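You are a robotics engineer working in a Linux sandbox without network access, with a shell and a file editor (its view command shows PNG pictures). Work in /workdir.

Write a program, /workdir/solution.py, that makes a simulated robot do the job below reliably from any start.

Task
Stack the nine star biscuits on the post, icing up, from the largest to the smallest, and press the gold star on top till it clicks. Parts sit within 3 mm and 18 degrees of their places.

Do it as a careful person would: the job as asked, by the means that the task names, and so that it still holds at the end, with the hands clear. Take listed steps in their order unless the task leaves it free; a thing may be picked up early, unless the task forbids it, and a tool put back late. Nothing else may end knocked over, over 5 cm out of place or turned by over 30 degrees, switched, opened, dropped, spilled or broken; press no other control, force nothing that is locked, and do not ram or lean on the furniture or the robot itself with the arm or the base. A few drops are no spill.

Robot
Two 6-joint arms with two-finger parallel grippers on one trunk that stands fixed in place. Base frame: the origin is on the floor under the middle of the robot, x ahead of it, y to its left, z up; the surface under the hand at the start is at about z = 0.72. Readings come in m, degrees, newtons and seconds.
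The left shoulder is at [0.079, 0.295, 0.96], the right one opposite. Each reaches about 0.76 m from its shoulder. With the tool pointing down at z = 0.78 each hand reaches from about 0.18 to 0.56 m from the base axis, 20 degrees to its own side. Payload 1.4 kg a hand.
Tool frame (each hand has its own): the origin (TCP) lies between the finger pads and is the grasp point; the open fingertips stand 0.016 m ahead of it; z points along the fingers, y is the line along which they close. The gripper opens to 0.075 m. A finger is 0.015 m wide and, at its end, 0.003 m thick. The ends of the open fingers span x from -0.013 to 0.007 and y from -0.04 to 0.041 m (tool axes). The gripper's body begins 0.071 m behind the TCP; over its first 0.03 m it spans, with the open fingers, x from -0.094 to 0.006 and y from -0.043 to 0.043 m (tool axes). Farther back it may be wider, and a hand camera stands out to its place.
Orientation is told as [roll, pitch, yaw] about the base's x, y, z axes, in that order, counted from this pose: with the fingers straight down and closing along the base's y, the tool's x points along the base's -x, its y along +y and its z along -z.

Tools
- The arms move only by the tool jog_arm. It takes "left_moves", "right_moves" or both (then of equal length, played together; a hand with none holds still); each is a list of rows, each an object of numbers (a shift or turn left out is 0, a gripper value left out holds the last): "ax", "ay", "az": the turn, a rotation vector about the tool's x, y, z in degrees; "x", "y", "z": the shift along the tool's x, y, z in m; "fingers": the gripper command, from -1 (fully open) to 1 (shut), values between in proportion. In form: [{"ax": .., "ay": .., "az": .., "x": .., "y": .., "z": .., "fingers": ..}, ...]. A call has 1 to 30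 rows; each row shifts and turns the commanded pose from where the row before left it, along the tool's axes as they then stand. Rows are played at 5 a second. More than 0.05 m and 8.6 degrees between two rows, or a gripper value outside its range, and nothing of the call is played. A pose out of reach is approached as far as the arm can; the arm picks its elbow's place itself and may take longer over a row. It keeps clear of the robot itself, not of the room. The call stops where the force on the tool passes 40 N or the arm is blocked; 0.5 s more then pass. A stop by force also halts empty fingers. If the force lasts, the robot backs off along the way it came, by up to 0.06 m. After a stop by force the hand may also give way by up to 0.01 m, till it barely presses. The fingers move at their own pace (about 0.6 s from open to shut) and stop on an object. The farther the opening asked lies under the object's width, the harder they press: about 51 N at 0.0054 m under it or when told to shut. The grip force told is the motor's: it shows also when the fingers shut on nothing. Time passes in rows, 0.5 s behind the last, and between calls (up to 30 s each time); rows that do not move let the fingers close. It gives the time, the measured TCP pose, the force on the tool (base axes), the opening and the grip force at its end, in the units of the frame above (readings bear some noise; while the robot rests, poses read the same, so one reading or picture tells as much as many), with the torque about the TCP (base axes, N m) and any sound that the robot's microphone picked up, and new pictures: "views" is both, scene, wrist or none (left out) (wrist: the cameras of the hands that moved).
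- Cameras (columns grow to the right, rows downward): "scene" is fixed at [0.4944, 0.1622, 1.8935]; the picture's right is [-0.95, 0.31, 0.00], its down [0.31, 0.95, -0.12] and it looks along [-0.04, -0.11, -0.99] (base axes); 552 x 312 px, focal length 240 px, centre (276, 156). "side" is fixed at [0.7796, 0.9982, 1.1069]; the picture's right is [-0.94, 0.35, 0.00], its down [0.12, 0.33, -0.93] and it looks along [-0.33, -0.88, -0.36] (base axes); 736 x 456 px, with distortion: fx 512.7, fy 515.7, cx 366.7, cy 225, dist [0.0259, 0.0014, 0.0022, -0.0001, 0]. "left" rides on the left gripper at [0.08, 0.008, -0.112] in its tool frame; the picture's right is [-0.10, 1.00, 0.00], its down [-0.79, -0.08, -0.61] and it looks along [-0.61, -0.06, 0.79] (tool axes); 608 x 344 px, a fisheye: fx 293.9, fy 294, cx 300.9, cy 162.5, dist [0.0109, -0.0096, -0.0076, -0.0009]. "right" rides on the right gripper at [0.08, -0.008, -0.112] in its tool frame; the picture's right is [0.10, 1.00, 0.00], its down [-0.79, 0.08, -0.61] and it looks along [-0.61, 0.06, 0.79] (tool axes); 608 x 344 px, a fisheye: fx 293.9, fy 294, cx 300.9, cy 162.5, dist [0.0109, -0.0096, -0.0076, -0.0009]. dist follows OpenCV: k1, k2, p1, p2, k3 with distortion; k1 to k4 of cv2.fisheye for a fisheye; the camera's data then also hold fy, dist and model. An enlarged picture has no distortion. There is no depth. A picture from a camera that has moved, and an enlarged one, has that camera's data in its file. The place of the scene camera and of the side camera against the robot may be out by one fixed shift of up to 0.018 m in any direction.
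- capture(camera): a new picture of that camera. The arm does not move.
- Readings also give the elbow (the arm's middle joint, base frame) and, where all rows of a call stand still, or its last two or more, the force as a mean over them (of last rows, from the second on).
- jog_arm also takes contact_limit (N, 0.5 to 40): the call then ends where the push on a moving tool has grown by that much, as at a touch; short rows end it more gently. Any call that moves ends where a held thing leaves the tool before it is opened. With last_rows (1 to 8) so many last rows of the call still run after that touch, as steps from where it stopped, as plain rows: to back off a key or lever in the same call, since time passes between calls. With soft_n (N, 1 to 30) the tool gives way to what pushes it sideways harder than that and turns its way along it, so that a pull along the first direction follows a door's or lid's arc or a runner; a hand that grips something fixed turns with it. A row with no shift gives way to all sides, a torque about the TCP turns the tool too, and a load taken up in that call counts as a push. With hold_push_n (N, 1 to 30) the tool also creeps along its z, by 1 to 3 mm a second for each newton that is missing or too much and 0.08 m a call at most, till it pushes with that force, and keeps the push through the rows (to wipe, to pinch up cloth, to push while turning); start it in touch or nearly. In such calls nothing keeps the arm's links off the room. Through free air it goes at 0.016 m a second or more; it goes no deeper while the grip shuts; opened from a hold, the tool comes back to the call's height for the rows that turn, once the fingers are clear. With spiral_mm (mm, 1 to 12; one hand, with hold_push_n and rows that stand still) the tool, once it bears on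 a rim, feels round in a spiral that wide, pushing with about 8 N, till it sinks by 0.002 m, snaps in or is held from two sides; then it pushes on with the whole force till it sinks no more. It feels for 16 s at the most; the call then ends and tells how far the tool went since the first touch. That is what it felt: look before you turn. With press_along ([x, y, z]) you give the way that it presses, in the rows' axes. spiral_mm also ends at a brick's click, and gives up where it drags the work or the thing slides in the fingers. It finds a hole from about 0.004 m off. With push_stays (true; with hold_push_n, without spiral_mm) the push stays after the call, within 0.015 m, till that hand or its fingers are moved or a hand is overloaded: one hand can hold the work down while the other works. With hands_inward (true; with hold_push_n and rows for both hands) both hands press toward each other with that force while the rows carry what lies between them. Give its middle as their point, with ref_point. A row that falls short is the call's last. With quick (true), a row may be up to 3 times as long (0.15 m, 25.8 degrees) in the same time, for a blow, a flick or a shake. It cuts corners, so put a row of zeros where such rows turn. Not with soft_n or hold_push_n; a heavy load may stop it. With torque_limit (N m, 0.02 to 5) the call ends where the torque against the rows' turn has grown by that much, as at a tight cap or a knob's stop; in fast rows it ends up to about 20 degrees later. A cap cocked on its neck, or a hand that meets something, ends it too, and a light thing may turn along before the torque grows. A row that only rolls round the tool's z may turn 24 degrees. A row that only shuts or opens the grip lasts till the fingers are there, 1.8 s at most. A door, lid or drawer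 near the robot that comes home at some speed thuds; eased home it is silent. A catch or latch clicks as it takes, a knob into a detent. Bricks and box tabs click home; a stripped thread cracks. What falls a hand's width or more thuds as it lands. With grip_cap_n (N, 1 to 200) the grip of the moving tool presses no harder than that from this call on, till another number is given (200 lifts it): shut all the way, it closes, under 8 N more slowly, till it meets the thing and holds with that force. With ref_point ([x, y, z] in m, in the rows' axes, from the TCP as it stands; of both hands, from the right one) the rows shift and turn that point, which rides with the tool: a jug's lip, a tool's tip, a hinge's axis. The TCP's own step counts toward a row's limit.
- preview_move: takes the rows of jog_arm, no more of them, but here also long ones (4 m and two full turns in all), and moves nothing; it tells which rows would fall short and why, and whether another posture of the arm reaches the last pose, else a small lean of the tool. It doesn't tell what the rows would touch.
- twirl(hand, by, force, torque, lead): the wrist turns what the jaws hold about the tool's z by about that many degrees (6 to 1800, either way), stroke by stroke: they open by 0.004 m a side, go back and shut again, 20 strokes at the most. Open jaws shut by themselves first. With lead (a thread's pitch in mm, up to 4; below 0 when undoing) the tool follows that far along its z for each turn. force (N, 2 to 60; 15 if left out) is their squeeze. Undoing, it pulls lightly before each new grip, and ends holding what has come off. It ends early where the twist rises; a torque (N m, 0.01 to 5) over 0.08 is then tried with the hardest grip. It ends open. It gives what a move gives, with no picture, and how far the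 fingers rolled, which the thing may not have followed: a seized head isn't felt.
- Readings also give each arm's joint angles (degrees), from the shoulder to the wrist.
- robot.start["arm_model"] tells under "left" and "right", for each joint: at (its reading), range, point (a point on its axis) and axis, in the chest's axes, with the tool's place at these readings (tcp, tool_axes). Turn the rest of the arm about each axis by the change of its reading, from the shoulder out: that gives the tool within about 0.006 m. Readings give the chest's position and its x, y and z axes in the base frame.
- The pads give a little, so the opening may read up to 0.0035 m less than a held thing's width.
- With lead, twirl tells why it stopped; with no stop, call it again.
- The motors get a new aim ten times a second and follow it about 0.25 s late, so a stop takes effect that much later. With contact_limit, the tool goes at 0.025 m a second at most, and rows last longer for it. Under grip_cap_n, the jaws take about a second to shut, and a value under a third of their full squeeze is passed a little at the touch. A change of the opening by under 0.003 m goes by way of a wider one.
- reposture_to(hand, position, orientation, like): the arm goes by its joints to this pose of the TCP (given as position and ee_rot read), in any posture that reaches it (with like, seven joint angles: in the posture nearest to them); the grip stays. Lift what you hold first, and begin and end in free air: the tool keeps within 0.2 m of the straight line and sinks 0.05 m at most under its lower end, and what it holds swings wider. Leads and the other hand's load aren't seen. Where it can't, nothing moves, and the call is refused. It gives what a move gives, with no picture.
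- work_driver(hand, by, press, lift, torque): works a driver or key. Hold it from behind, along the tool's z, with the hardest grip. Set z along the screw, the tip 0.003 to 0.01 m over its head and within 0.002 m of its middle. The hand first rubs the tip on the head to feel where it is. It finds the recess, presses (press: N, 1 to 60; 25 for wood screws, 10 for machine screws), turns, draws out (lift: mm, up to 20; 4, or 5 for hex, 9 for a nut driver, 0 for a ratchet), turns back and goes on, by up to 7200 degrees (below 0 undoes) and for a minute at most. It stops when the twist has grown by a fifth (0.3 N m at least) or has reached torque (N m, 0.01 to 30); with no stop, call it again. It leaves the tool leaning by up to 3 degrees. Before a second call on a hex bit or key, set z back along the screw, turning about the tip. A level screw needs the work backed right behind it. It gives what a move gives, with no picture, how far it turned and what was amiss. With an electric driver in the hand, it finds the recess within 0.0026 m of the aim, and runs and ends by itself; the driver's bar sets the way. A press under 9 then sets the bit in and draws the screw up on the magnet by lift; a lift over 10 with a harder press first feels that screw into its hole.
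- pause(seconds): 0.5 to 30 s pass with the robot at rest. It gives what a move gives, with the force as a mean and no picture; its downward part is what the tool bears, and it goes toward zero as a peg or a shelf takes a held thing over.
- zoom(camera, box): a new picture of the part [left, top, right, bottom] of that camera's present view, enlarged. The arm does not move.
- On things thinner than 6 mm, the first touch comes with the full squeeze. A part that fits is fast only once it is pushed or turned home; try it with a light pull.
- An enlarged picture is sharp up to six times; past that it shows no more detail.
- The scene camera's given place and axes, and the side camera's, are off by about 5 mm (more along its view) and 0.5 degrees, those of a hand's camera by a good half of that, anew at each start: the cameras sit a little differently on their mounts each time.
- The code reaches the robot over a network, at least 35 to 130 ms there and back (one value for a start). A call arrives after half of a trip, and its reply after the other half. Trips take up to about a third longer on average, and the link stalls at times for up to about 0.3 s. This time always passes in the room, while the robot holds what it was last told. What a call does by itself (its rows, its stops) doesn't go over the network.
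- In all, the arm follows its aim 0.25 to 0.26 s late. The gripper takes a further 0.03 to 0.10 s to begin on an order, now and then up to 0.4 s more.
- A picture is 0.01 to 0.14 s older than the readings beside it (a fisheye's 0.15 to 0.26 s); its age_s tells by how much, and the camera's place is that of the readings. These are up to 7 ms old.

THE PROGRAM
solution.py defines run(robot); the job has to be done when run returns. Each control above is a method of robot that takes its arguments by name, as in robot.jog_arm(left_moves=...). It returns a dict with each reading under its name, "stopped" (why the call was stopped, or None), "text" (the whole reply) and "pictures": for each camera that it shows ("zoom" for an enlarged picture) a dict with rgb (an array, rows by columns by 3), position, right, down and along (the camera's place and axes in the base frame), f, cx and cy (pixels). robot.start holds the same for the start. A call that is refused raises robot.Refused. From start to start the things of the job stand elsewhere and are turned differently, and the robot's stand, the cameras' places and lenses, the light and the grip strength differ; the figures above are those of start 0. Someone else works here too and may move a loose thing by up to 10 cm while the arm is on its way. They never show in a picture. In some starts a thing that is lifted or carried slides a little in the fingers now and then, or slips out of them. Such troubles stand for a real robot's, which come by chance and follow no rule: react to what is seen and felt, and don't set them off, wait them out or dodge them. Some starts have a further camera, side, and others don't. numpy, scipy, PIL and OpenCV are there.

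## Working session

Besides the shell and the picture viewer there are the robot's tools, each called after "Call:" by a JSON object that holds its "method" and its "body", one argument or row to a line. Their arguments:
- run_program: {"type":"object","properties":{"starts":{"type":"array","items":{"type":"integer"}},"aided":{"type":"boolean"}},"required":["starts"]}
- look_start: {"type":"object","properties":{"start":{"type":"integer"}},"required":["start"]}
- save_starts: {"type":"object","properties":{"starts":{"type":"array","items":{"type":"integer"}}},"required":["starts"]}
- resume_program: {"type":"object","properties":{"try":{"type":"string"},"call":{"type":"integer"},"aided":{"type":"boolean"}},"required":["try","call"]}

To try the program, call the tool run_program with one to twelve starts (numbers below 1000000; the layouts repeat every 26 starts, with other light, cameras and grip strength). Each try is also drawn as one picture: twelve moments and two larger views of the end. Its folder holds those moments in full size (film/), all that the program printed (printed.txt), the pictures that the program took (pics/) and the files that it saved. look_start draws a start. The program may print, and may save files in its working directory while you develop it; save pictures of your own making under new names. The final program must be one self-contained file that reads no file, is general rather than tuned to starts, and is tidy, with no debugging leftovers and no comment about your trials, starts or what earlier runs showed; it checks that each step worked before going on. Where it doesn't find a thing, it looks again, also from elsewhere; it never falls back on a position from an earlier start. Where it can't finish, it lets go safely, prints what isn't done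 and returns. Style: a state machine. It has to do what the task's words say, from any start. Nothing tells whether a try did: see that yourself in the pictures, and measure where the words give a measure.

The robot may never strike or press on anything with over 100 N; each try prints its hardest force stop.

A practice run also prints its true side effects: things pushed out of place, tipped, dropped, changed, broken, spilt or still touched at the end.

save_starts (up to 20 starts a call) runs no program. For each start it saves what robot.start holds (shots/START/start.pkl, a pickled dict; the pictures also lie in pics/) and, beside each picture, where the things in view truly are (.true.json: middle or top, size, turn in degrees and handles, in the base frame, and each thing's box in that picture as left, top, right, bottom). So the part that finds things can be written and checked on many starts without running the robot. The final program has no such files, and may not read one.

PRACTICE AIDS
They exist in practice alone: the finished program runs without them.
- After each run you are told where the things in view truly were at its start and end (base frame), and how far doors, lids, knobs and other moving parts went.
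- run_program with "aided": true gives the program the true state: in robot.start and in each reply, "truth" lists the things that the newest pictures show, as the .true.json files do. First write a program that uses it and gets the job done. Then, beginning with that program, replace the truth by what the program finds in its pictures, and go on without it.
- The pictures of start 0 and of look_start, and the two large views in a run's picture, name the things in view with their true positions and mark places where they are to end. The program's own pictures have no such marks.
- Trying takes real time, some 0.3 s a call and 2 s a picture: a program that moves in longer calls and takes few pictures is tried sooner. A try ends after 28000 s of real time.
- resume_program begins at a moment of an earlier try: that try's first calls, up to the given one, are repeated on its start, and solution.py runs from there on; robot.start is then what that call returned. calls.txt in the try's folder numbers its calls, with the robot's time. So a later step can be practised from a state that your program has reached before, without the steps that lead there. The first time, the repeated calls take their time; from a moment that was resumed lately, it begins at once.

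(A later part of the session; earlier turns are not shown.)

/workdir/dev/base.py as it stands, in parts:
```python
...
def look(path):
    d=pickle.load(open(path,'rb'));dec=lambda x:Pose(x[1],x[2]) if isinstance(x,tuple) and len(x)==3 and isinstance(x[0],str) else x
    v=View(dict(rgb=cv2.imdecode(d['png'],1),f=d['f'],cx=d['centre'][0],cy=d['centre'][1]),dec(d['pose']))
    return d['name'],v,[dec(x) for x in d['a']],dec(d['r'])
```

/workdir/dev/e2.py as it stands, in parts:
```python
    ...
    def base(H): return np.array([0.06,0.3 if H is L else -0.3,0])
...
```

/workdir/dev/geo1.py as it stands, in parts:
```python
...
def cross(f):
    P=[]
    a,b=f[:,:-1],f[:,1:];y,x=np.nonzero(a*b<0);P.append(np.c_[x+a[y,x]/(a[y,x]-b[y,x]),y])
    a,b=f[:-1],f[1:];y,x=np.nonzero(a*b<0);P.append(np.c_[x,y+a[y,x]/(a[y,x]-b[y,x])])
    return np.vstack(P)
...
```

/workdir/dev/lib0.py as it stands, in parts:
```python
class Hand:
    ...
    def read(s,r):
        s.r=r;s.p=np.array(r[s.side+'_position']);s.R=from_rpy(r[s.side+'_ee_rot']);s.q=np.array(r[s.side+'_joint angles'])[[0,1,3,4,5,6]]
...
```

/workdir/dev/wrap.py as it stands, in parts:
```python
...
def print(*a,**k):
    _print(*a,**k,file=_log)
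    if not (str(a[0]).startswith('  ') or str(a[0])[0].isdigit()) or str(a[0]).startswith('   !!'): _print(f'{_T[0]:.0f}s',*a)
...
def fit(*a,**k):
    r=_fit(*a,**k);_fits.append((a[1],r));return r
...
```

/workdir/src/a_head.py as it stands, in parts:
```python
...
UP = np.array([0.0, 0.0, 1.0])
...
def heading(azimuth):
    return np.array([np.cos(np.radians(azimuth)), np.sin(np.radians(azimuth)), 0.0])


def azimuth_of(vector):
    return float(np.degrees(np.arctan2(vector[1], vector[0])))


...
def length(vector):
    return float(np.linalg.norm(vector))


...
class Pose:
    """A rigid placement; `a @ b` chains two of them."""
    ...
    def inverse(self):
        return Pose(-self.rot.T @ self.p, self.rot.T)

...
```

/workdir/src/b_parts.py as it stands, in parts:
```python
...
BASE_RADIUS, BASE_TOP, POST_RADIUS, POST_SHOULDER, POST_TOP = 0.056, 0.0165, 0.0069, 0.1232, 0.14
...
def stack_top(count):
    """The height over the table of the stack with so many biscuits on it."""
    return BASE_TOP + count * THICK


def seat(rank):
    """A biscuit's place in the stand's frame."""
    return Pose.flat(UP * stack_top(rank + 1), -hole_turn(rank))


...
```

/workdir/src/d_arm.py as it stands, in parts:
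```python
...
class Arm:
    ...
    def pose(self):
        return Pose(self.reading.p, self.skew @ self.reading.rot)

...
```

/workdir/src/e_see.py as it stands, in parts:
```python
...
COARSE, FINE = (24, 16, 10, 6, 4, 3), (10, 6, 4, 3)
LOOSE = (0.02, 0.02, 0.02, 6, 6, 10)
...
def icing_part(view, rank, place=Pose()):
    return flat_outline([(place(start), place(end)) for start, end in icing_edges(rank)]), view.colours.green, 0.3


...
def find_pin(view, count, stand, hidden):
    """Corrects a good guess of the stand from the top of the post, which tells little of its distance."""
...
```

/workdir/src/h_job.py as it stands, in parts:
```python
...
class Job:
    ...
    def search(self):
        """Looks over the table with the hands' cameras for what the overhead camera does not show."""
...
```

```bash
cd /workdir; awk '/^1[5-9][0-9]s|^2[0-9][0-9]s|^3[0-4][0-9]s/{p=1} /^3[5-9][0-9]s/{p=0} p' runs/026_start54/log.txt | head -170
```

```text
171s pull k=3 right az=-30 lean=50 r72 s3 open=0.0 calls=104
   [35] biscuit [0.98] 351 [ 5.6 -1.   0.4] [-0.4 -1.4  0.2]
   [36] biscuit [0.95] 342 [ 4.1 -3.6  1.1] [ 0.1 -0.2 -0.3]
   settle 1 1.4 [-1.3  0.2  0.4] 0.8
   [37] biscuit [0.96] 347 [-1.4  0.7  1.1] [-0.1  0.1 -1.7]
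198s approach k=3 right az=-4 lean=52 r0 s0 open=0.0 calls=119
   [38] biscuit [0.96] 344 [ 1.6 -0.1 -3.3] [-0.   0.2  0.3]
203s pick k=3 right az=-3 lean=52 r0 s0 open=0.0 calls=121
   [39] biscuit [0.94] 340 [ 3.1 -0.5  0.1] [0.  0.1 0.1]
   settle 4 1.3 [-0.4 -0.1 -1.2] 0.2
pick: the fingertips missed the hole of biscuit 4
216s recover k=3 right az=-3 lean=52 r0 s0 open=2.1 calls=131
219s survey k=3 right az=-3 lean=52 r0 s0 open=2.1 calls=133
   stand [517.8 -78.2 724.4] ranks [3.36, 4.29, 5.25, 5.99, 6.95, 7.87, 9.5] bare [(831, 0.98, [0.52, -0.44])]
225s inspect k=3 right az=-3 lean=52 r0 s0 open=2.1 calls=140
   [40] stand [0.81, 0.84] 290 [-0.2 26.2 10.2] [ 5.2 -0.6  3.5]
231s approach k=3 right az=4 lean=52 r0 s0 open=2.1 calls=142
   [41] biscuit [0.94] 338 [  4.8 -20.3  12.6] [-5.3  0.2  2.1]
236s pick k=3 right az=-3 lean=52 r0 s0 open=2.1 calls=144
   [42] biscuit [0.94] 339 [ 2.5 -0.8  2. ] [0.1 0.3 0.1]
   settle 1 0.9 [0.5 0.7 0.2] 0.7
250s carry k=3 right az=-3 lean=52 r0 s0 open=6.5 calls=152
   [43] held [0.2] 44 None
   [44] stand [0.78, 0.79] 279 [-4.1  7.8 12.5] [ 5.3  0.2 -0.9]
256s thread k=3 right az=24 lean=52 r0 s0 open=7.5 calls=154
   [45] held [0.17] 38 None
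   [46] pin [1.0] 160 [ 3.  -5.9  1.5] [-0.3  0.1  7.6]
   settle 1 1.0 [0.4 0.6 0.7] 0.2
   [47] held [0.17] 38 None
   [48] aside [0.91] 287 [ 0.1 -0.3 -0. ]
   settle 1 0.5 [ 0.3  0.3 -0.3] 0.2
266s check k=3 right az=24 lean=52 r0 s0 open=2.1 calls=162
   [49] stand [0.79, 0.89] 286 [-3.2  5.5  0. ] [-0.1 -0.1  7.3]
274s approach k=4 left az=-63 lean=42 r0 s0 open=2.1 calls=165
   [50] biscuit [0.96] 347 [ -1.3 -24.4   5.5] [-1.5  0.5 -0.6]
284s pick k=4 left az=-64 lean=42 r0 s0 open=2.1 calls=168
   [51] biscuit [0.98] 347 [-2.5 -1.6  1.1] [-0.1  0.  -0.3]
   settle 1 0.6 [ 0.3 -0.   0.5] 0.4
299s carry k=4 left az=-64 lean=42 r0 s0 open=6.5 calls=176
   [52] held [0.85] 175 [-0.3 -0.2 -0.3] [0.5 0.6 0.8]
   [53] stand [0.81, 0.8] 291 [  6.7 -19.3 -13.1] [ 1.7 -0.5 -2.5]
303s thread k=4 left az=-30 lean=42 r0 s0 open=6.5 calls=178
   [54] held [0.89] 189 [-0.1  0.  -0.1] [-0.   0.1 -0.1]
   [55] pin [0.98] 204 [2.  1.5 1.6] [-0.1  0.2  2.2]
   settle 1 1.0 [-0.1  0.4  0.9] 0.4
   [56] held [0.89] 189 [-0.1  0.  -0. ] [-0.1  0.1 -0.1]
   [57] aside [0.83] 213 [-0.  -0.1  0. ]
   settle 1 0.3 [-0.1 -0.   0.3] 0.2
313s check k=4 left az=-30 lean=42 r0 s0 open=2.1 calls=186
   [58] stand [0.79, 0.8] 285 [-3.4 -2.8 -1.1] [-0.   0.1  3.4]
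315s approach k=5 left az=-96 lean=42 r0 s0 open=2.1 calls=188
   [59] biscuit [0.99] 355 [  0.2 -19.7  -2.5] [-1.2 -0.5 -1. ]
320s pick k=5 left az=-97 lean=42 r0 s0 open=2.1 calls=190
   [60] biscuit [0.0] 0 None
pick: biscuit 6 is not where it was seen
323s recover k=5 left az=-97 lean=42 r0 s0 open=0.0 calls=194
326s survey k=5 left az=-97 lean=42 r0 s0 open=0.0 calls=196
   stand [517.7 -77.8 725. ] ranks [5.18, 5.99, 6.98, 7.86, 9.5] bare [(832, 0.97, [0.52, -0.44])]
337s inspect k=5 left az=-97 lean=42 r0 s0 open=0.0 calls=204
   [61] stand [0.82, 0.82] 295 [ 0.7 20.2  3.6] [-0.1 -0.6  3.3]
343s approach k=5 right az=24 lean=42 r0 s0 open=2.1 calls=206
   [62] biscuit [0.99] 357 [-8.9  7.6  3.7] [1.3 1.7 1.8]
347s pick k=5 right az=26 lean=42 r0 s0 open=2.1 calls=208
   [63] biscuit [0.99] 356 [ 1.7 -1.3 -0.3] [ 0.1 -0.1 -0.1]
   settle 3 1.2 [-0.2 -1.   0.6] 0.3
```

```bash
cd /workdir; awk '/k=9/{p=1} p' runs/026_start32/log.txt; echo; awk '/k=9/{p=1} p' runs/026_start57/log.txt
```

```text
324s scout k=9 right az=-4 lean=36 r0 s90 open=2.2 calls=219
   [84] star [1.0] 222 [-2.4 10.4 -4.3] [-1.5  1.6 57.1]
330s approach_star k=9 right az=-4 lean=36 r0 s90 open=45.4 calls=222
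   [85] star [0.98] 212 [ 1.2 -3.3  3.4] [-0.6 -0.6 -0.2]
336s pick_star k=9 right az=18 lean=54 r-30 s0 open=45.4 calls=225
   [86] star [0.77] 173 [-0.5  1.8  0.9] [-0.2  0.1  0.3]
   settle 1 0.5 [-0.4  0.   0.3] 0.2
348s carry k=9 right az=18 lean=54 r-30 s0 open=7.6 calls=234
   [87] star [0.93] 80 [-1.9 -0.9  4.9] [-6.1  7.1  0. ]
   [88] stand [0.89, 0.69] 322 [-0.6  4.6  2.2] [ 2.5 -0.2 -0.1]
354s crown k=9 right az=43 lean=54 r-30 s0 open=7.6 calls=236
   [89] star [0.92] 98 [-1.4 -2.8 -0.1] [-2.7  1.5  0. ]
   [90] stand [0.89, 0.32] 322 [ 3.2 -1.7  0.6] [ 0.  -0.3 -0.2]
   settle 4 3.1 [-2.1 -1.  -2.1] 0.3
   [91] star [0.92] 98 [ 0.2  0.2 -0.1] [-0.5 -0.1  0. ]
   [92] stand [0.84, 0.29] 303 [ 0.  -0.2  0.8] [ 0.1 -0.2 -0.2]
   settle 3 0.9 [-0.2  0.4 -0.8] 0.2
   [93] star [0.92] 98 [-0.1 -0.1  0.1] [ 0.3 -0.   0. ]
   [94] stand [0.66, 0.66] 237 [-2.3 -3.7  1.1] [-0.4  0.4  0.2]
   settle 4 0.9 [-0.1 -0.4 -0.9] 0.2
   [95] star [0.92] 98 [-0.2 -0.3  0.1] [ 0.1 -0.1  0. ]
   [96] stand [0.68, 0.62] 243 [ 0.   0.1 -0.1] [ 0.  0. -0.]
372s press k=9 right az=43 lean=54 r-30 s0 open=7.6 calls=255
press: the gold star did not click
383s recover k=9 right az=43 lean=54 r-30 s0 open=7.6 calls=265
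386s relocate k=9 right az=43 lean=54 r-30 s0 open=7.6 calls=267
391s carry k=9 right az=43 lean=54 r-30 s0 open=7.6 calls=270
   [97] star [0.99] 86 [-0.1 -0.6 -0. ] [-0.3 -0.3  0. ]
   [98] stand [0.9, 0.65] 324 [-0.8  5.5 -1.9] [ 0.2 -0.3  0.3]
396s crown k=9 right az=63 lean=54 r-30 s0 open=7.6 calls=272
   [99] star [0.83] 87 [ 0.1  0.5 -0. ] [-0.4  0.5 -0. ]
   [100] stand [0.88, 0.36] 305 [ 3.1 -0.7  0.1] [ 0.6 -0.2 -0.4]
   settle 2 0.8 [-0.6 -0.2 -0.4] 0.7
   [101] star [0.88] 92 [ 0.1  0.7 -0. ] [ 0.3 -0.2 -0. ]
   [102] stand [0.86, 0.33] 308 [-1.3  0.4  0.2] [ 0.1 -0.1 -0. ]
   settle 2 0.5 [-0.1 -0.2 -0.5] 0.2
   [103] star [0.87] 91 [-0.1 -0.4  0. ] [-0.2  0.  -0. ]
   [104] stand [0.64, 0.63] 232 [-0.7 -3.3  1.3] [-0.3  0.   0.1]
   settle 3 0.8 [ 0.5 -0.  -0.6] 0.3
   [105] star [0.84] 88 [-0.1 -0.4  0. ] [-0.1  0.2 -0. ]
   [106] stand [0.83, 0.32] 300 [ 1.2  2.8 -0.6] [ 0.2 -0.1 -0.3]
   settle 3 0.4 [-0.  -0.2  0.3] 0.3
   [107] star [0.91] 96 [ 0.1  0.5 -0. ] [ 0.2 -0.2 -0. ]
   [108] stand [0.64, 0.61] 231 [-1.3 -2.5  0.7] [-0.2  0.1  0.3]
   settle 0 0.5 [ 0.2 -0.1  0.5] 0.3
   [109] star [0.82] 86 [-0.1 -0.3  0. ] [-0.1  0.2 -0. ]
   [110] stand [0.64, 0.62] 232 [ 0.7 -0.9  0.1] [-0.1 -0.  -0.1]
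   settle 4 0.7 [-0.2  0.5  0.5] 0.3
422s press k=9 right az=63 lean=54 r-30 s0 open=7.6 calls=299
   !! snap None
446s verify k=9 right az=63 lean=54 r-30 s0 open=45.4 calls=321
   [111] star [0.67] 148 [-2.4  2.1 -0.9] [-1.3  1.2 16.5]
The nine biscuits are stacked and the gold star has clicked.
447s leave k=9 right az=63 lean=54 r-30 s0 open=45.4 calls=323
end 454.6 324

337s scout k=9 right az=24 lean=46 r0 s90 open=2.0 calls=223
   [87] star [0.95] 218 [ 3.4  1.3 -4.4] [-0.2  1.3  8.7]
347s approach_star k=9 right az=24 lean=46 r0 s90 open=45.0 calls=227
   [88] star [0.97] 223 [-5.6 -2.8  2.1] [-0.   1.1  2.8]
373s pick_star k=9 left az=-34 lean=62 r30 s22 open=45.0 calls=233
   [89] star [1.0] 232 [-0.5 -1.1  0.6] [ 0.  -0.   0.1]
   settle 0 0.8 [-0.7 -0.1  0.5] 0.2
382s carry k=9 left az=-34 lean=62 r30 s22 open=7.0 calls=240
   [90] star [0.79] 89 [ 1.1 -6.7  1.7] [-9.4  7.4  0. ]
   [91] stand [0.87, 0.74] 312 [ 1.3 -1.4  0.9] [-0.5 -0.5 -1.1]
387s crown k=9 left az=-28 lean=62 r30 s22 open=7.0 calls=242
   [92] star [0.72] 116 [-1.   1.2 -0.1] [0.3 0.1 0. ]
   [93] stand [0.86, 0.33] 297 [-0.9  1.5 -0.2] [ 0.3  0.9 -0.7]
   settle 2 0.4 [ 0.   0.4 -0. ] 0.2
   [94] star [0.7] 117 [-0.1  0.8  0. ] [ 1.1 -0.8  0. ]
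   [95] stand [0.52, 0.66] 186 None
   [96] pin [0.76] 134 [ 0.3 -1.5  1. ] [ 0.   0.3 -7.5]
   settle 4 1.1 [0.1 0.1 1.1] 0.1
   [97] star [0.71] 117 [ 0.6  0.3 -0.1] [ 1.2 -1.4  0. ]
   [98] stand [0.53, 0.66] 192 None
   [99] pin [0.76] 136 [ 0.9 -0.9 -0.4] [0.2 0.2 0.3]
   settle 0 0.5 [-0.2 -0.3 -0.4] 0.4
   [100] star [0.72] 119 [ 0.4 -0.   0. ] [ 0.3 -0.5  0. ]
   [101] stand [0.54, 0.66] 196 None
   [102] pin [0.77] 137 [ 0.3 -0.7  0.1] [ 0.1  0.1 -0.2]
   settle 0 0.4 [-0.1 -0.   0.3] 0.2
   [103] star [0.72] 120 [0.  0.4 0. ] [ 0.2 -0.6  0. ]
   [104] stand [0.58, 0.66] 210 None
   [105] pin [0.77] 138 [-0.  -1.   0.1] [ 0.1  0.1 -0.4]
   settle 0 0.4 [ 0.1 -0.2  0.3] 0.1
   [106] star [0.73] 121 [ 0.2 -0.  -0. ] [ 0.2 -0.4  0. ]
   [107] stand [0.62, 0.63] 222 [-4.4  4.9  0.2] [-0.4 -0.4  6.5]
   settle 1 0.5 [ 0.3 -0.4  0.1] 0.2
407s press k=9 left az=-28 lean=62 r30 s22 open=6.5 calls=262
   !! snap None
430s verify k=9 left az=-28 lean=62 r30 s22 open=44.7 calls=283
   [108] star [0.46] 105 [-8.3  5.3  1.8] [  3.3  -3.2 171.7]
The nine biscuits are stacked and the gold star has clicked.
432s leave k=9 left az=-28 lean=62 r30 s22 open=44.7 calls=285
end 437.2 286
```

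```bash
cd /workdir; cat dev/mont.py; python3 dev/mont.py /tmp/m.png 3 1.0 runs/026_start32/ov_{090,092,094,096}.jpg runs/026_start57/ov_{093,095,096,107,108}.jpg; python3 -c "
from PIL import Image; print(Image.open('/tmp/m.png').size)"
```

```text
import cv2,sys,numpy as np
def mont(files,cols,out,scale=1,labels=None):
    ims=[cv2.imread(f) if isinstance(f,str) else f for f in files]
    h=max(i.shape[0] for i in ims); w=max(i.shape[1] for i in ims)
    rows=(len(ims)+cols-1)//cols
    M=np.zeros((rows*h,cols*w,3),np.uint8)
    for k,i in enumerate(ims):
        i=i.copy()
        if labels: cv2.putText(i,str(labels[k]),(3,14),0,0.5,(0,255,255),1)
        M[k//cols*h:k//cols*h+i.shape[0],k%cols*w:k%cols*w+i.shape[1]]=i
    if scale!=1: M=cv2.resize(M,None,fx=scale,fy=scale,interpolation=cv2.INTER_AREA if scale<1 else cv2.INTER_CUBIC)
    cv2.imwrite(out,M)
if __name__=='__main__':
    import os
    mont(sys.argv[4:],int(sys.argv[2]),sys.argv[1],float(sys.argv[3]),[os.path.basename(f)[:-4] for f in sys.argv[4:]])
(1824, 1824)
```

View /tmp/m.png

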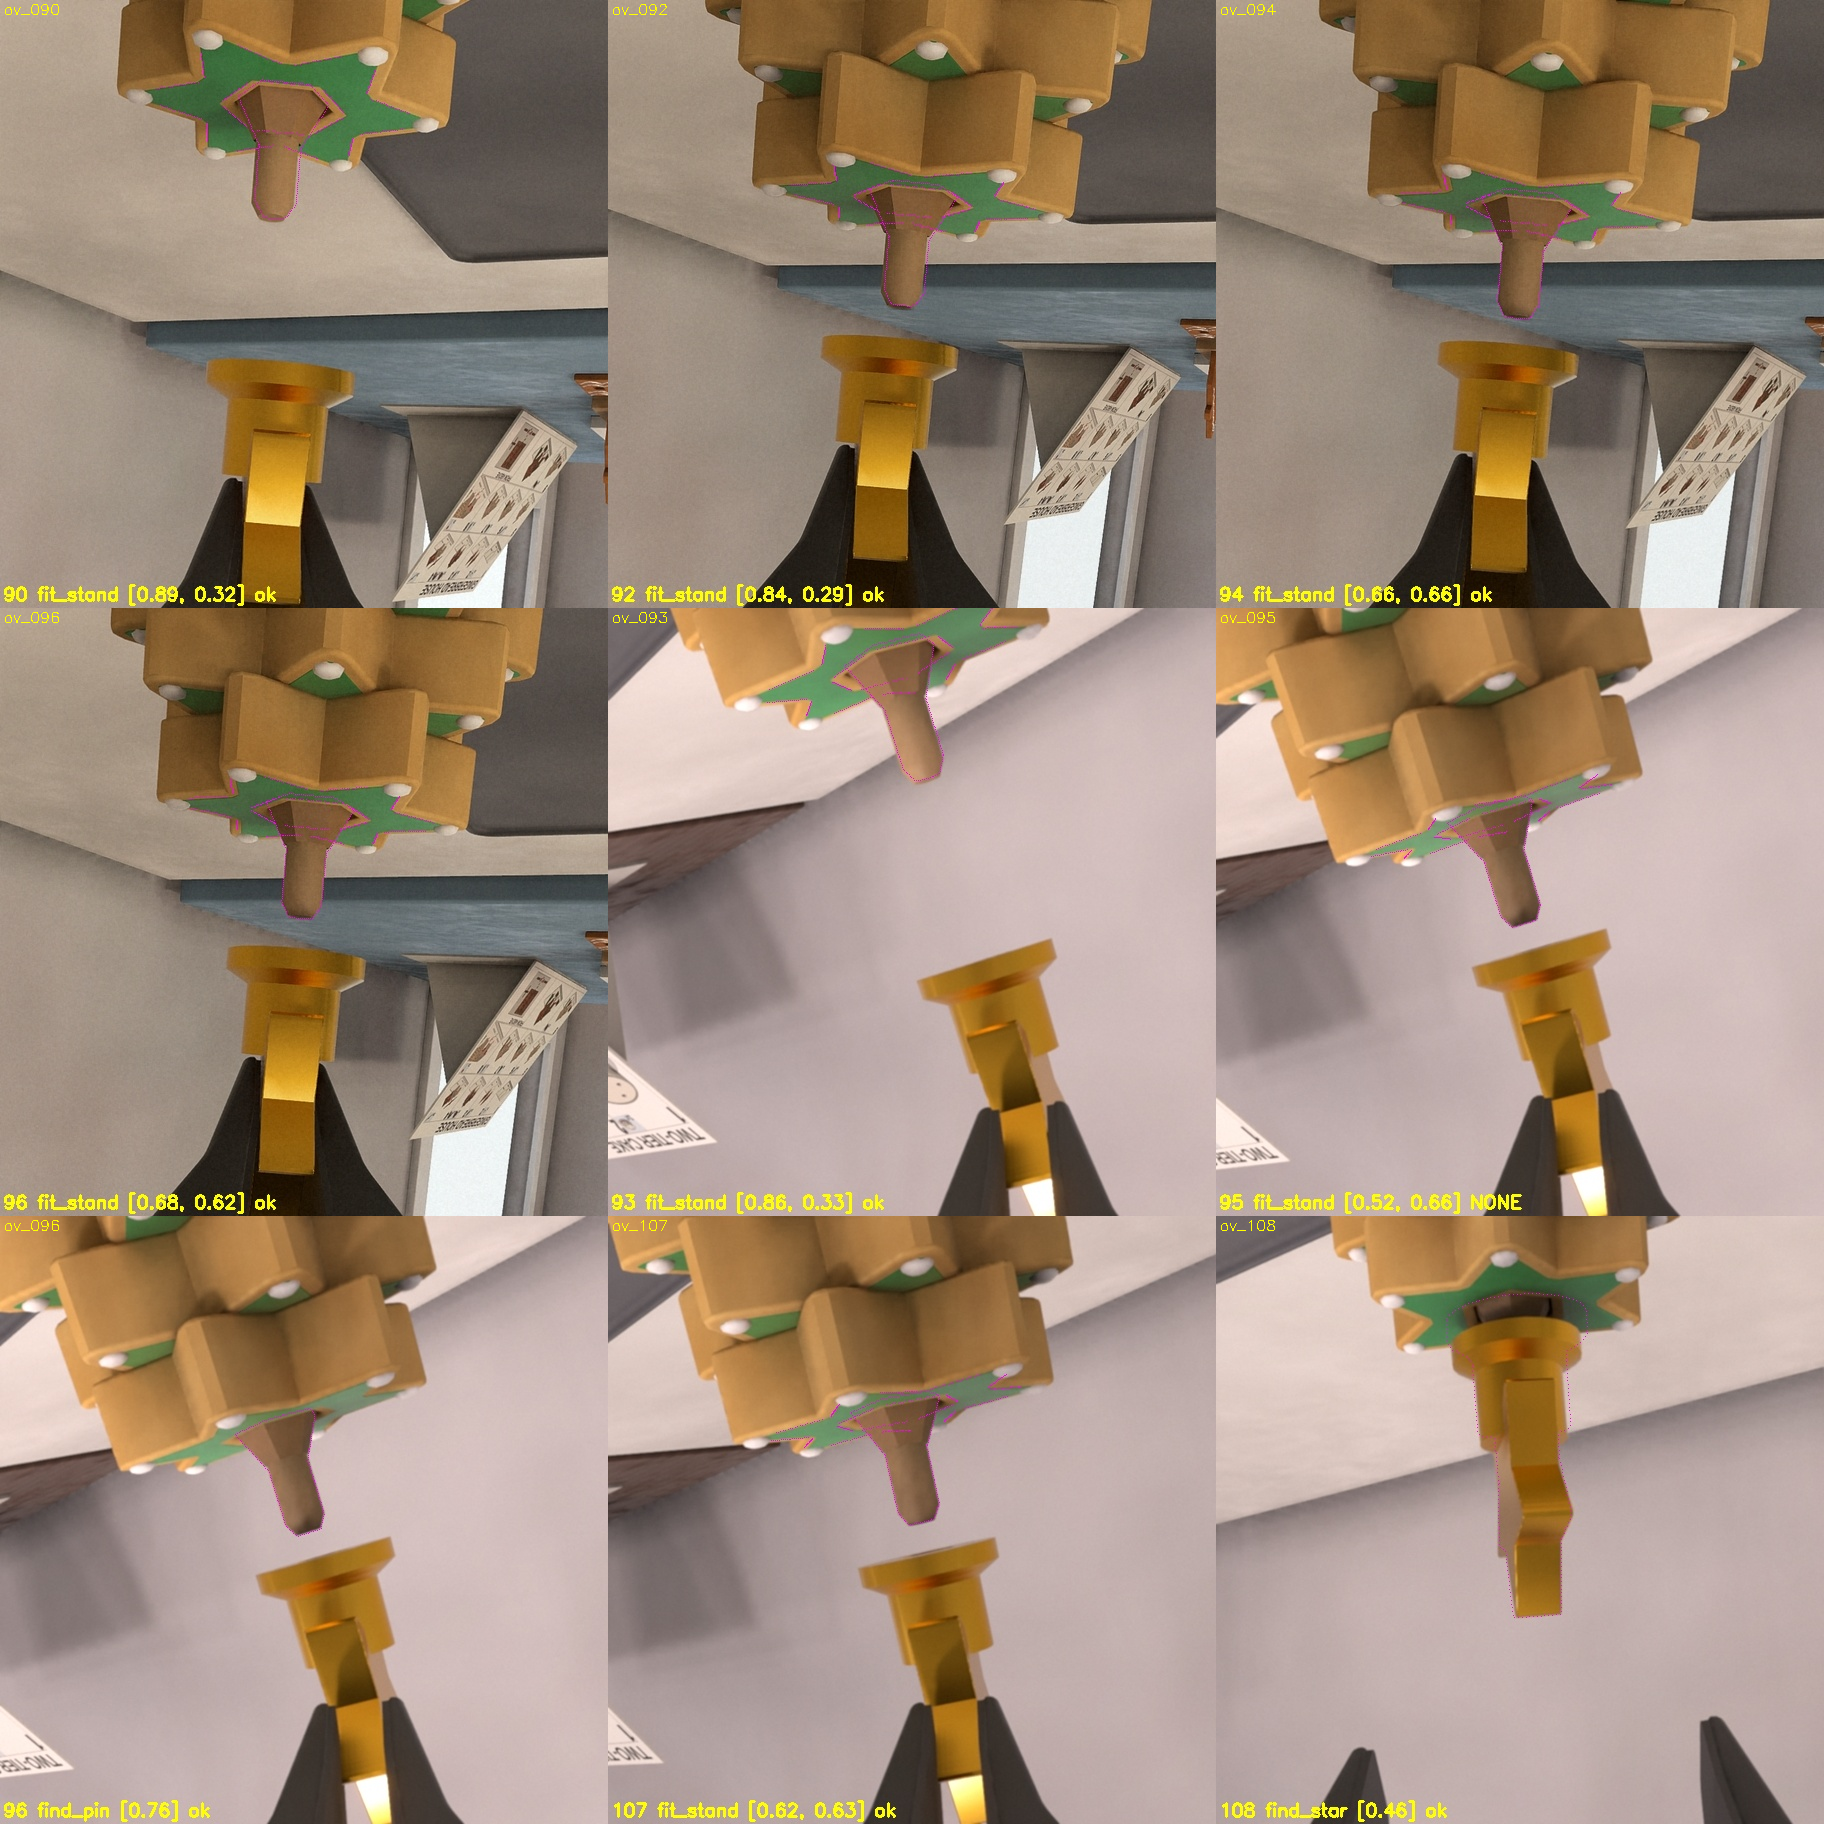

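```bash
cd /workdir; cat dev/base.py; cat > /tmp/p1.py <<'E'
import pickle,sys,re,numpy as np,glob
from scipy.spatial.transform import Rotation as R
np.set_printoptions(precision=1,suppress=True,linewidth=200)
for d in sys.argv[1:]:
    M,_=pickle.load(open(d+'/moves.pkl','rb'))
    L=open(d+'/log.txt').read().splitlines()
    ev=[(float(l.split('s ')[0]),l.split()[1],l) for l in L if re.match(r'\d+s \w+ k=',l)]
    for i,(t,n,l) in enumerate(ev):
        if n=='press':
            az=float(re.search(r'az=(-?\d+)',l)[1]);Z=R.from_euler('z',-az,degrees=True).as_matrix()
            ms=[m for m in M if t-0.6<=m[1]<=ev[i+1][0]+0.5]
            print(d,l,'->',ev[i+1][1])
            p0=ms[0][4];r0=ms[0][5]
            for m in ms[:26]: print(f'  {m[1]:.1f}',Z@(m[4]-p0)*1000,'lag',Z@(m[2]-m[4])*1000,'rot',Z@np.degrees(R.from_matrix(m[5]@r0.T).as_rotvec()),'F',Z@m[7])
E
python3 /tmp/p1.py runs/026_start32 runs/026_start57 runs/026_start36
```

```text
import glob,pickle,json,sys,time
for f in sorted(glob.glob('/workdir/src/[a-z]_*.py')): exec(compile(open(f).read(),f,'exec'))
from PIL import Image
np.set_printoptions(precision=1,suppress=True,linewidth=220)
def start(n): return pickle.load(open(f'/workdir/shots/{n}/start.pkl','rb'))
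def truth(n):
    T={}
    for f in glob.glob(f'/workdir/shots/{n}/pics/*.true.json'):
        d=json.load(open(f));d=d if isinstance(d,list) else d['things']
        for t in d: T[(t['name'],tuple(t['centre']))]=t
    T=list(T.values())
    B=sorted([t for t in T if 'iced' in t['name']],key=lambda t:-max(t['size'][:2]))
    one=lambda s:([t for t in T if s in t['name']]+[None])[0]
    return B,one('stand'),one('finial'),[t for t in T if 'sheet' in t['name']]
def picture(run,n,name='zoom'):
    f=glob.glob(f'/workdir/runs/{run}_*/pics/{n:03d}_{name}.json')[0];d=json.load(open(f));d['rgb']=np.array(Image.open(f[:-4]+'png').convert('RGB'));return d
def draw(view,items):
    im=view.rgb[...,::-1].copy()
    for o,pose,col in items:
        for a in view.project(pose(o(view,pose)[0])): cv2.circle(im,(int(a[0]),int(a[1])),1,col,-1)
    return im
sys.path.insert(0,'/workdir/dev');from mont import mont
class Obj: pass
def look(path):
    d=pickle.load(open(path,'rb'));dec=lambda x:Pose(x[1],x[2]) if isinstance(x,tuple) and len(x)==3 and isinstance(x[0],str) else x
    v=View(dict(rgb=cv2.imdecode(d['png'],1),f=d['f'],cx=d['centre'][0],cy=d['centre'][1]),dec(d['pose']))
    return d['name'],v,[dec(x) for x in d['a']],dec(d['r'])
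runs/026_start32 372s press k=9 right az=43 lean=54 r-30 s0 open=7.6 calls=255 -> recover
  371.6 [0. 0. 0.] lag [-0.9 -0.7  0.7] rot [0. 0. 0.] F [0.1 0.6 0. ]
  373.4 [-0.8  0.  -2.9] lag [ 0.9 -0.7 -2.9] rot [-0.1  0.5 -0.1] F [ 0.2 -0.5 -0.1]
  374.4 [-0.8  0.  -6.9] lag [ 2.2 -0.7 -1.7] rot [-0.1  0.8 -0.1] F [-0.6 -0.1  0.5]
  375.4 [ 2.5  0.7 -6.9] lag [-0.7 -1.1 -5.4] rot [-0.2 -0.5  0.1] F [ 1.7 -0.4 -0.8]
  376.4 [ 2.3 -0.2 -7.4] lag [-4.1 -1.  -9.2] rot [-0.2 -0.6 -0. ] F [-0.3 -0.3  0.6]
  377.4 [ 2.3 -0.2 -7.4] lag [ -4.5  -0.9 -10.1] rot [-0.  -0.4 -0.3] F [0.8 0.6 0.3]
  378.5 [ 2.  -0.6 -7.5] lag [ -6.3  -0.2 -12.8] rot [-0.1 -0.  -0.1] F [-0.4  0.1  0.8]
  379.7 [ 2.1  0.8 -7.7] lag [ -9.7  -0.7 -17.7] rot [-0.1 -0.2  0. ] F [-0.1 -0.1  2.8]
  380.8 [ 1.8 -0.6 -8.1] lag [-11.7  -0.4 -20.8] rot [-0.1 -0.1  0. ] F [0.3 0.4 2.6]
  381.8 [ 2.   0.6 -7.9] lag [-13.5  -0.7 -24. ] rot [-0.1 -0.2  0. ] F [0.5 0.4 3.4]
  382.8 [ 2.   0.2 -8.1] lag [-15.2  -0.9 -26.7] rot [ 0.  -0.3 -0.1] F [0.4 0.1 3.9]
runs/026_start32 422s press k=9 right az=63 lean=54 r-30 s0 open=7.6 calls=299 -> verify
  421.6 [0. 0. 0.] lag [ 2.4 -2.2  4.7] rot [0. 0. 0.] F [-0.   0.4  0.6]
  422.9 [ 1.6 -0.4 -0.1] lag [ 0.  -0.7 -4.7] rot [-0.4 -0.7  0. ] F [-0.9  0.4  0.6]
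  423.9 [-0.9  0.6 -5.7] lag [-0.  -0.3 -3.2] rot [0.3 0.  0.3] F [ 1.8 -1.8  0.7]
  424.9 [ 1.2  0.8 -5.5] lag [ 0.1 -1.7 -5.5] rot [ 0.1 -0.4  0.4] F [ 0.8 -0.2  0.3]
  426.0 [ 1.7 -0.  -6.6] lag [-1.5 -1.3 -7.3] rot [-0.  -0.6  0.5] F [0.  0.  0.7]
  427.0 [ 1.7 -0.  -6.9] lag [ -3.1  -0.9 -10. ] rot [ 0.  -0.7  0.5] F [0.7 0.  0.7]
  428.0 [ 2.1  0.6 -7.9] lag [ -5.3  -1.1 -12.2] rot [ 0.  -1.2  0.2] F [1.2 0.1 0.8]
  429.1 [ 2.3  0.7 -7.8] lag [ -6.3  -2.4 -13.3] rot [-0.1 -1.   0.4] F [2.1 0.3 0.7]
  430.1 [ 2.   0.  -8.2] lag [ -8.1  -2.2 -15.8] rot [-0.2 -0.6  0.4] F [0.2 0.9 0.7]
  431.1 [ 2.   0.  -8.9] lag [-11.2  -1.1 -20. ] rot [-0.2 -0.9  0.3] F [1.1 0.7 0.1]
  432.1 [ 2.1  0.1 -9.1] lag [-13.9  -0.4 -23.6] rot [-0.2 -0.8  0.2] F [2.6 0.6 2.4]
  433.2 [ 2.   0.3 -9.3] lag [-15.7  -0.4 -26.4] rot [-0.3 -0.7  0.3] F [2.3 1.3 2. ]
  434.2 [ 1.9  0.4 -9.4] lag [-17.6  -0.3 -29.4] rot [-0.3 -0.7  0.4] F [2.7 0.8 2.4]
  435.2 [  1.6   0.4 -10. ] lag [-19.   -0.3 -31.8] rot [-0.1 -0.7  0.5] F [3.  1.  2.1]
  436.2 [  1.9  -0.  -11.3] lag [-20.8  -0.5 -33.6] rot [ 0.2 -0.7  0.2] F [2.1 0.4 1.3]
  437.3 [  1.7  -0.  -12.1] lag [-22.2  -0.2 -35.8] rot [ 0.1 -0.6  0.2] F [2.4 0.6 1.6]
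  438.3 [  1.6   0.1 -13.7] lag [-23.7  -0.1 -37.2] rot [-0.  -0.8  0.3] F [3.1 0.6 1.3]
  439.3 [  1.6  -0.1 -16.4] lag [-25.1   0.3 -37.4] rot [-0.  -0.3  0.3] F [3.2 0.7 1.8]
  440.5 [  1.6  -0.1 -17.8] lag [-25.3   0.1 -38. ] rot [-0.  -0.6  0.2] F [3.2 1.4 3.3]
  441.6 [  1.4  -0.1 -18.3] lag [-27.7   1.1 -40.3] rot [ 0.  -0.6  0.1] F [3.5 0.6 4.3]
  443.0 [  2.1   0.4 -16.3] lag [-0.8 -0.5 -2. ] rot [-0.  -1.   0.3] F [0.8 0.9 1.1]
  445.7 [-30.7   0.6   7. ] lag [-1.1 -0.4  1. ] rot [ 0.3 -0.2  0. ] F [ 0.7 -1.2 -0.4]
runs/026_start57 407s press k=9 left az=-28 lean=62 r30 s22 open=6.5 calls=262 -> verify
  406.4 [0. 0. 0.] lag [0.7 1.2 3.8] rot [0. 0. 0.] F [ 1.1 -0.4  0.1]
  407.4 [-1.3  0.5 -0.8] lag [0.9 1.  3.3] rot [0.1 0.1 0.1] F [0.5 0.8 0.3]
  408.6 [-0.8  0.2 -4.1] lag [ 0.8  0.9 -0.1] rot [ 0.1 -0.4  0.1] F [-0.2  0.1  0.7]
  409.6 [-1.2 -0.2 -5.8] lag [ 1.6  1.4 -0.9] rot [0.2 0.  0.1] F [-0.2  0.4  0.3]
  410.6 [-0.1  0.3 -6. ] lag [ 0.2  1.4 -3.9] rot [ 0.3 -0.3  0. ] F [-0.3 -0.1  0.9]
  411.7 [ 0.8  0.6 -7. ] lag [-1.6  1.  -5.8] rot [ 0.2 -0.6 -0.2] F [-1.  -1.   0.7]
  412.7 [ 0.9 -0.6 -7.4] lag [-4.4  1.7 -9.6] rot [ 0.2 -0.5 -0.3] F [-0.7 -0.7  1.3]
  413.7 [ 0.9 -0.3 -7.6] lag [ -6.1   2.3 -12.2] rot [ 0.3 -0.6 -0.2] F [-0.2 -1.   0.3]
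  414.7 [ 0.7  0.8 -7.9] lag [ -7.7   1.7 -14.6] rot [ 0.2 -0.6 -0.2] F [ 0.  -1.6  1.2]
  415.8 [ 0.7 -1.5 -8.3] lag [ -9.2   2.7 -16.9] rot [ 0.5 -0.6  0.1] F [0.8 0.3 0.7]
  416.8 [ 0.3  0.4 -8.7] lag [-10.4   3.1 -19.1] rot [ 0.3 -0.5  0. ] F [-0.2 -1.1  1. ]
  417.8 [ 0.6  0.1 -9.6] lag [-11.9   3.2 -21. ] rot [ 0.1 -0.4 -0.2] F [0.7 0.  1.7]
  418.9 [  0.7   0.2 -10. ] lag [-13.4   3.3 -23.4] rot [ 0.1 -0.5 -0.2] F [ 1.4 -1.5  1.9]
  419.9 [  0.5  -0.5 -10.7] lag [-14.8   4.1 -25.5] rot [ 0.  -0.4  0.1] F [ 2.2 -0.7  1.2]
  420.9 [  0.6   0.1 -12.9] lag [-16.2   4.8 -26. ] rot [ 0.4 -0.2 -0.1] F [ 2.8 -1.4  1.4]
  421.9 [ -0.    0.1 -13.9] lag [-15.9   4.9 -26.5] rot [ 0.3 -0.6 -0.1] F [ 1.7 -0.7  0.6]
  422.9 [  0.2   0.2 -15.3] lag [-16.7   5.1 -27.9] rot [ 0.3 -0.4 -0.1] F [ 2.3 -0.8  1.2]
  424.0 [  0.4   0.  -17.2] lag [-18.7   5.3 -29.4] rot [ 0.2 -0.1 -0. ] F [ 0.5 -2.   1. ]
  425.1 [ -0.2  -0.  -18.8] lag [-19.4   5.5 -30.5] rot [ 0.  -0.2  0.1] F [ 2.1 -1.7  4. ]
  426.1 [ -0.2   0.1 -18.8] lag [-20.    5.8 -32.5] rot [ 0.1 -0.3  0.1] F [ 1.9 -1.   3.5]
  427.3 [  0.6  -2.  -17.3] lag [-0.8  2.1 -1.5] rot [-0.2 -0.8 -0.1] F [ 0.7 -0.1  1.2]
  430.0 [-32.4  -0.    6.6] lag [-1.   1.1  0.5] rot [0.2 0.  0.2] F [ 1.8 -1.  -0.5]
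runs/026_start36 384s press k=9 left az=-28 lean=32 r0 s0 open=7.5 calls=268 -> verify
  384.0 [0. 0. 0.] lag [-1.9 -1.3 -3.1] rot [0. 0. 0.] F [0.2 0.5 1. ]
  385.3 [-1.1  0.1 -4. ] lag [ 0.5 -1.4  1.5] rot [ 0.1 -0.2 -0. ] F [ 1.5 -0.3  0.3]
  386.5 [-0.4 -0.7 -6.7] lag [-0.5 -1.1 -3.7] rot [ 0.3 -0.2 -0.1] F [-0.3 -0.4 -0.7]
  387.4 [-0.2 -1.  -7.9] lag [-1.1 -0.6 -5.4] rot [ 0.2 -0.4 -0.2] F [ 1.  -0.5  1.2]
  388.4 [ -0.9  -1.1 -12.3] lag [-1.   0.1 -4. ] rot [ 0.2 -0.4 -0.2] F [ 0.1  0.6 -0.2]
  389.4 [ -0.6  -0.9 -15.5] lag [-1.1  0.6 -3.8] rot [ 0.3 -0.1  0. ] F [-0.3 -0.5  2.2]
  390.3 [ -0.3  -0.4 -16.6] lag [-1.5  0.5 -5.7] rot [ 0.3 -0.2 -0. ] F [ 0.4 -0.3 -2. ]
  391.3 [ -0.4  -0.5 -16.9] lag [-1.8  0.5 -9.3] rot [ 0.3 -0.3 -0. ] F [-1.6  0.   5.6]
  392.5 [ -0.3  -0.1 -16.5] lag [-0.1 -0.4 -0.4] rot [ 0.2 -0.3 -0.1] F [-1.7  0.1 -0.7]
  395.0 [-29.4   0.6   8.6] lag [-3.  -1.1  2.6] rot [ 0.2 -0.3  0. ] F [ 1.5 -0.1 -0.5]
```

```bash
cd /workdir; python3 dev/mont.py /tmp/m.png 4 0.7 runs/026_start54/ov_{035,036,037,039,042,043,047,060}.jpg; cat > /tmp/p2.py <<'E'
exec(open('/workdir/dev/base.py').read())
import re
for d in sorted(glob.glob('/workdir/runs/02[3-9]_*')):
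    L=open(d+'/log.txt').read().splitlines();st=None
    for l in L:
        m=re.match(r'\d+s (\w+) k=(\d)',l)
        if m:
            st=(m[1],m[2])
            if st==('crown','9'): print(d,l);first=None
        m=re.match(r'\s+\[(\d+)\] stand',l)
        if m and st==('crown','9'):
            n,v,a,r=look(f'{d}/look_{int(m[1]):03d}.pkl');count,guess,reach,hidden=a
            top=guess(UP*POST_TOP);ax=heading(azimuth_of(top-v.pose.p));Z=np.array([ax,np.cross(UP,ax),UP])
            if first is None: first=top
            el=np.degrees(np.arcsin((v.pose.p-guess(UP*stack_top(9)))[2]/length(v.pose.p-guess(UP*stack_top(9)))))
            T=Pose(UP*stack_top(9))
            f=fit(v,[icing_part(v,8,T.inverse()@seat(8))],guess@T,LOOSE,COARSE,hidden);ps=f.pose@T.inverse()
            f2=fit(v,[icing_part(v,8,T.inverse()@seat(8))],guess@T,(0.02,0.02,0.02,0.3,0.3,10),COARSE,hidden);ps2=f2.pose@T.inverse()
            pin=find_pin(v,9,ps2,hidden)
            g=lambda p:None if p is None else Z@(p(UP*POST_TOP)-first)*1000
            print(f'  el {el:.0f} comb',g(r),'icing',round(f.shares[0],2),g(ps),f'tilt {ps.tilt:.1f}','level',round(f2.shares[0],2),g(ps2),'pin',g(pin))
E
python3 /tmp/p2.py
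```

```text
Traceback (most recent call last):
  File "/tmp/p2.py", line 4, in <module>
    L=open(d+'/log.txt').read().splitlines();st=None
      ~~~~^^^^^^^^^^^^^^
FileNotFoundError: [Errno 2] No such file or directory: '/workdir/runs/023_start15/log.txt'
```

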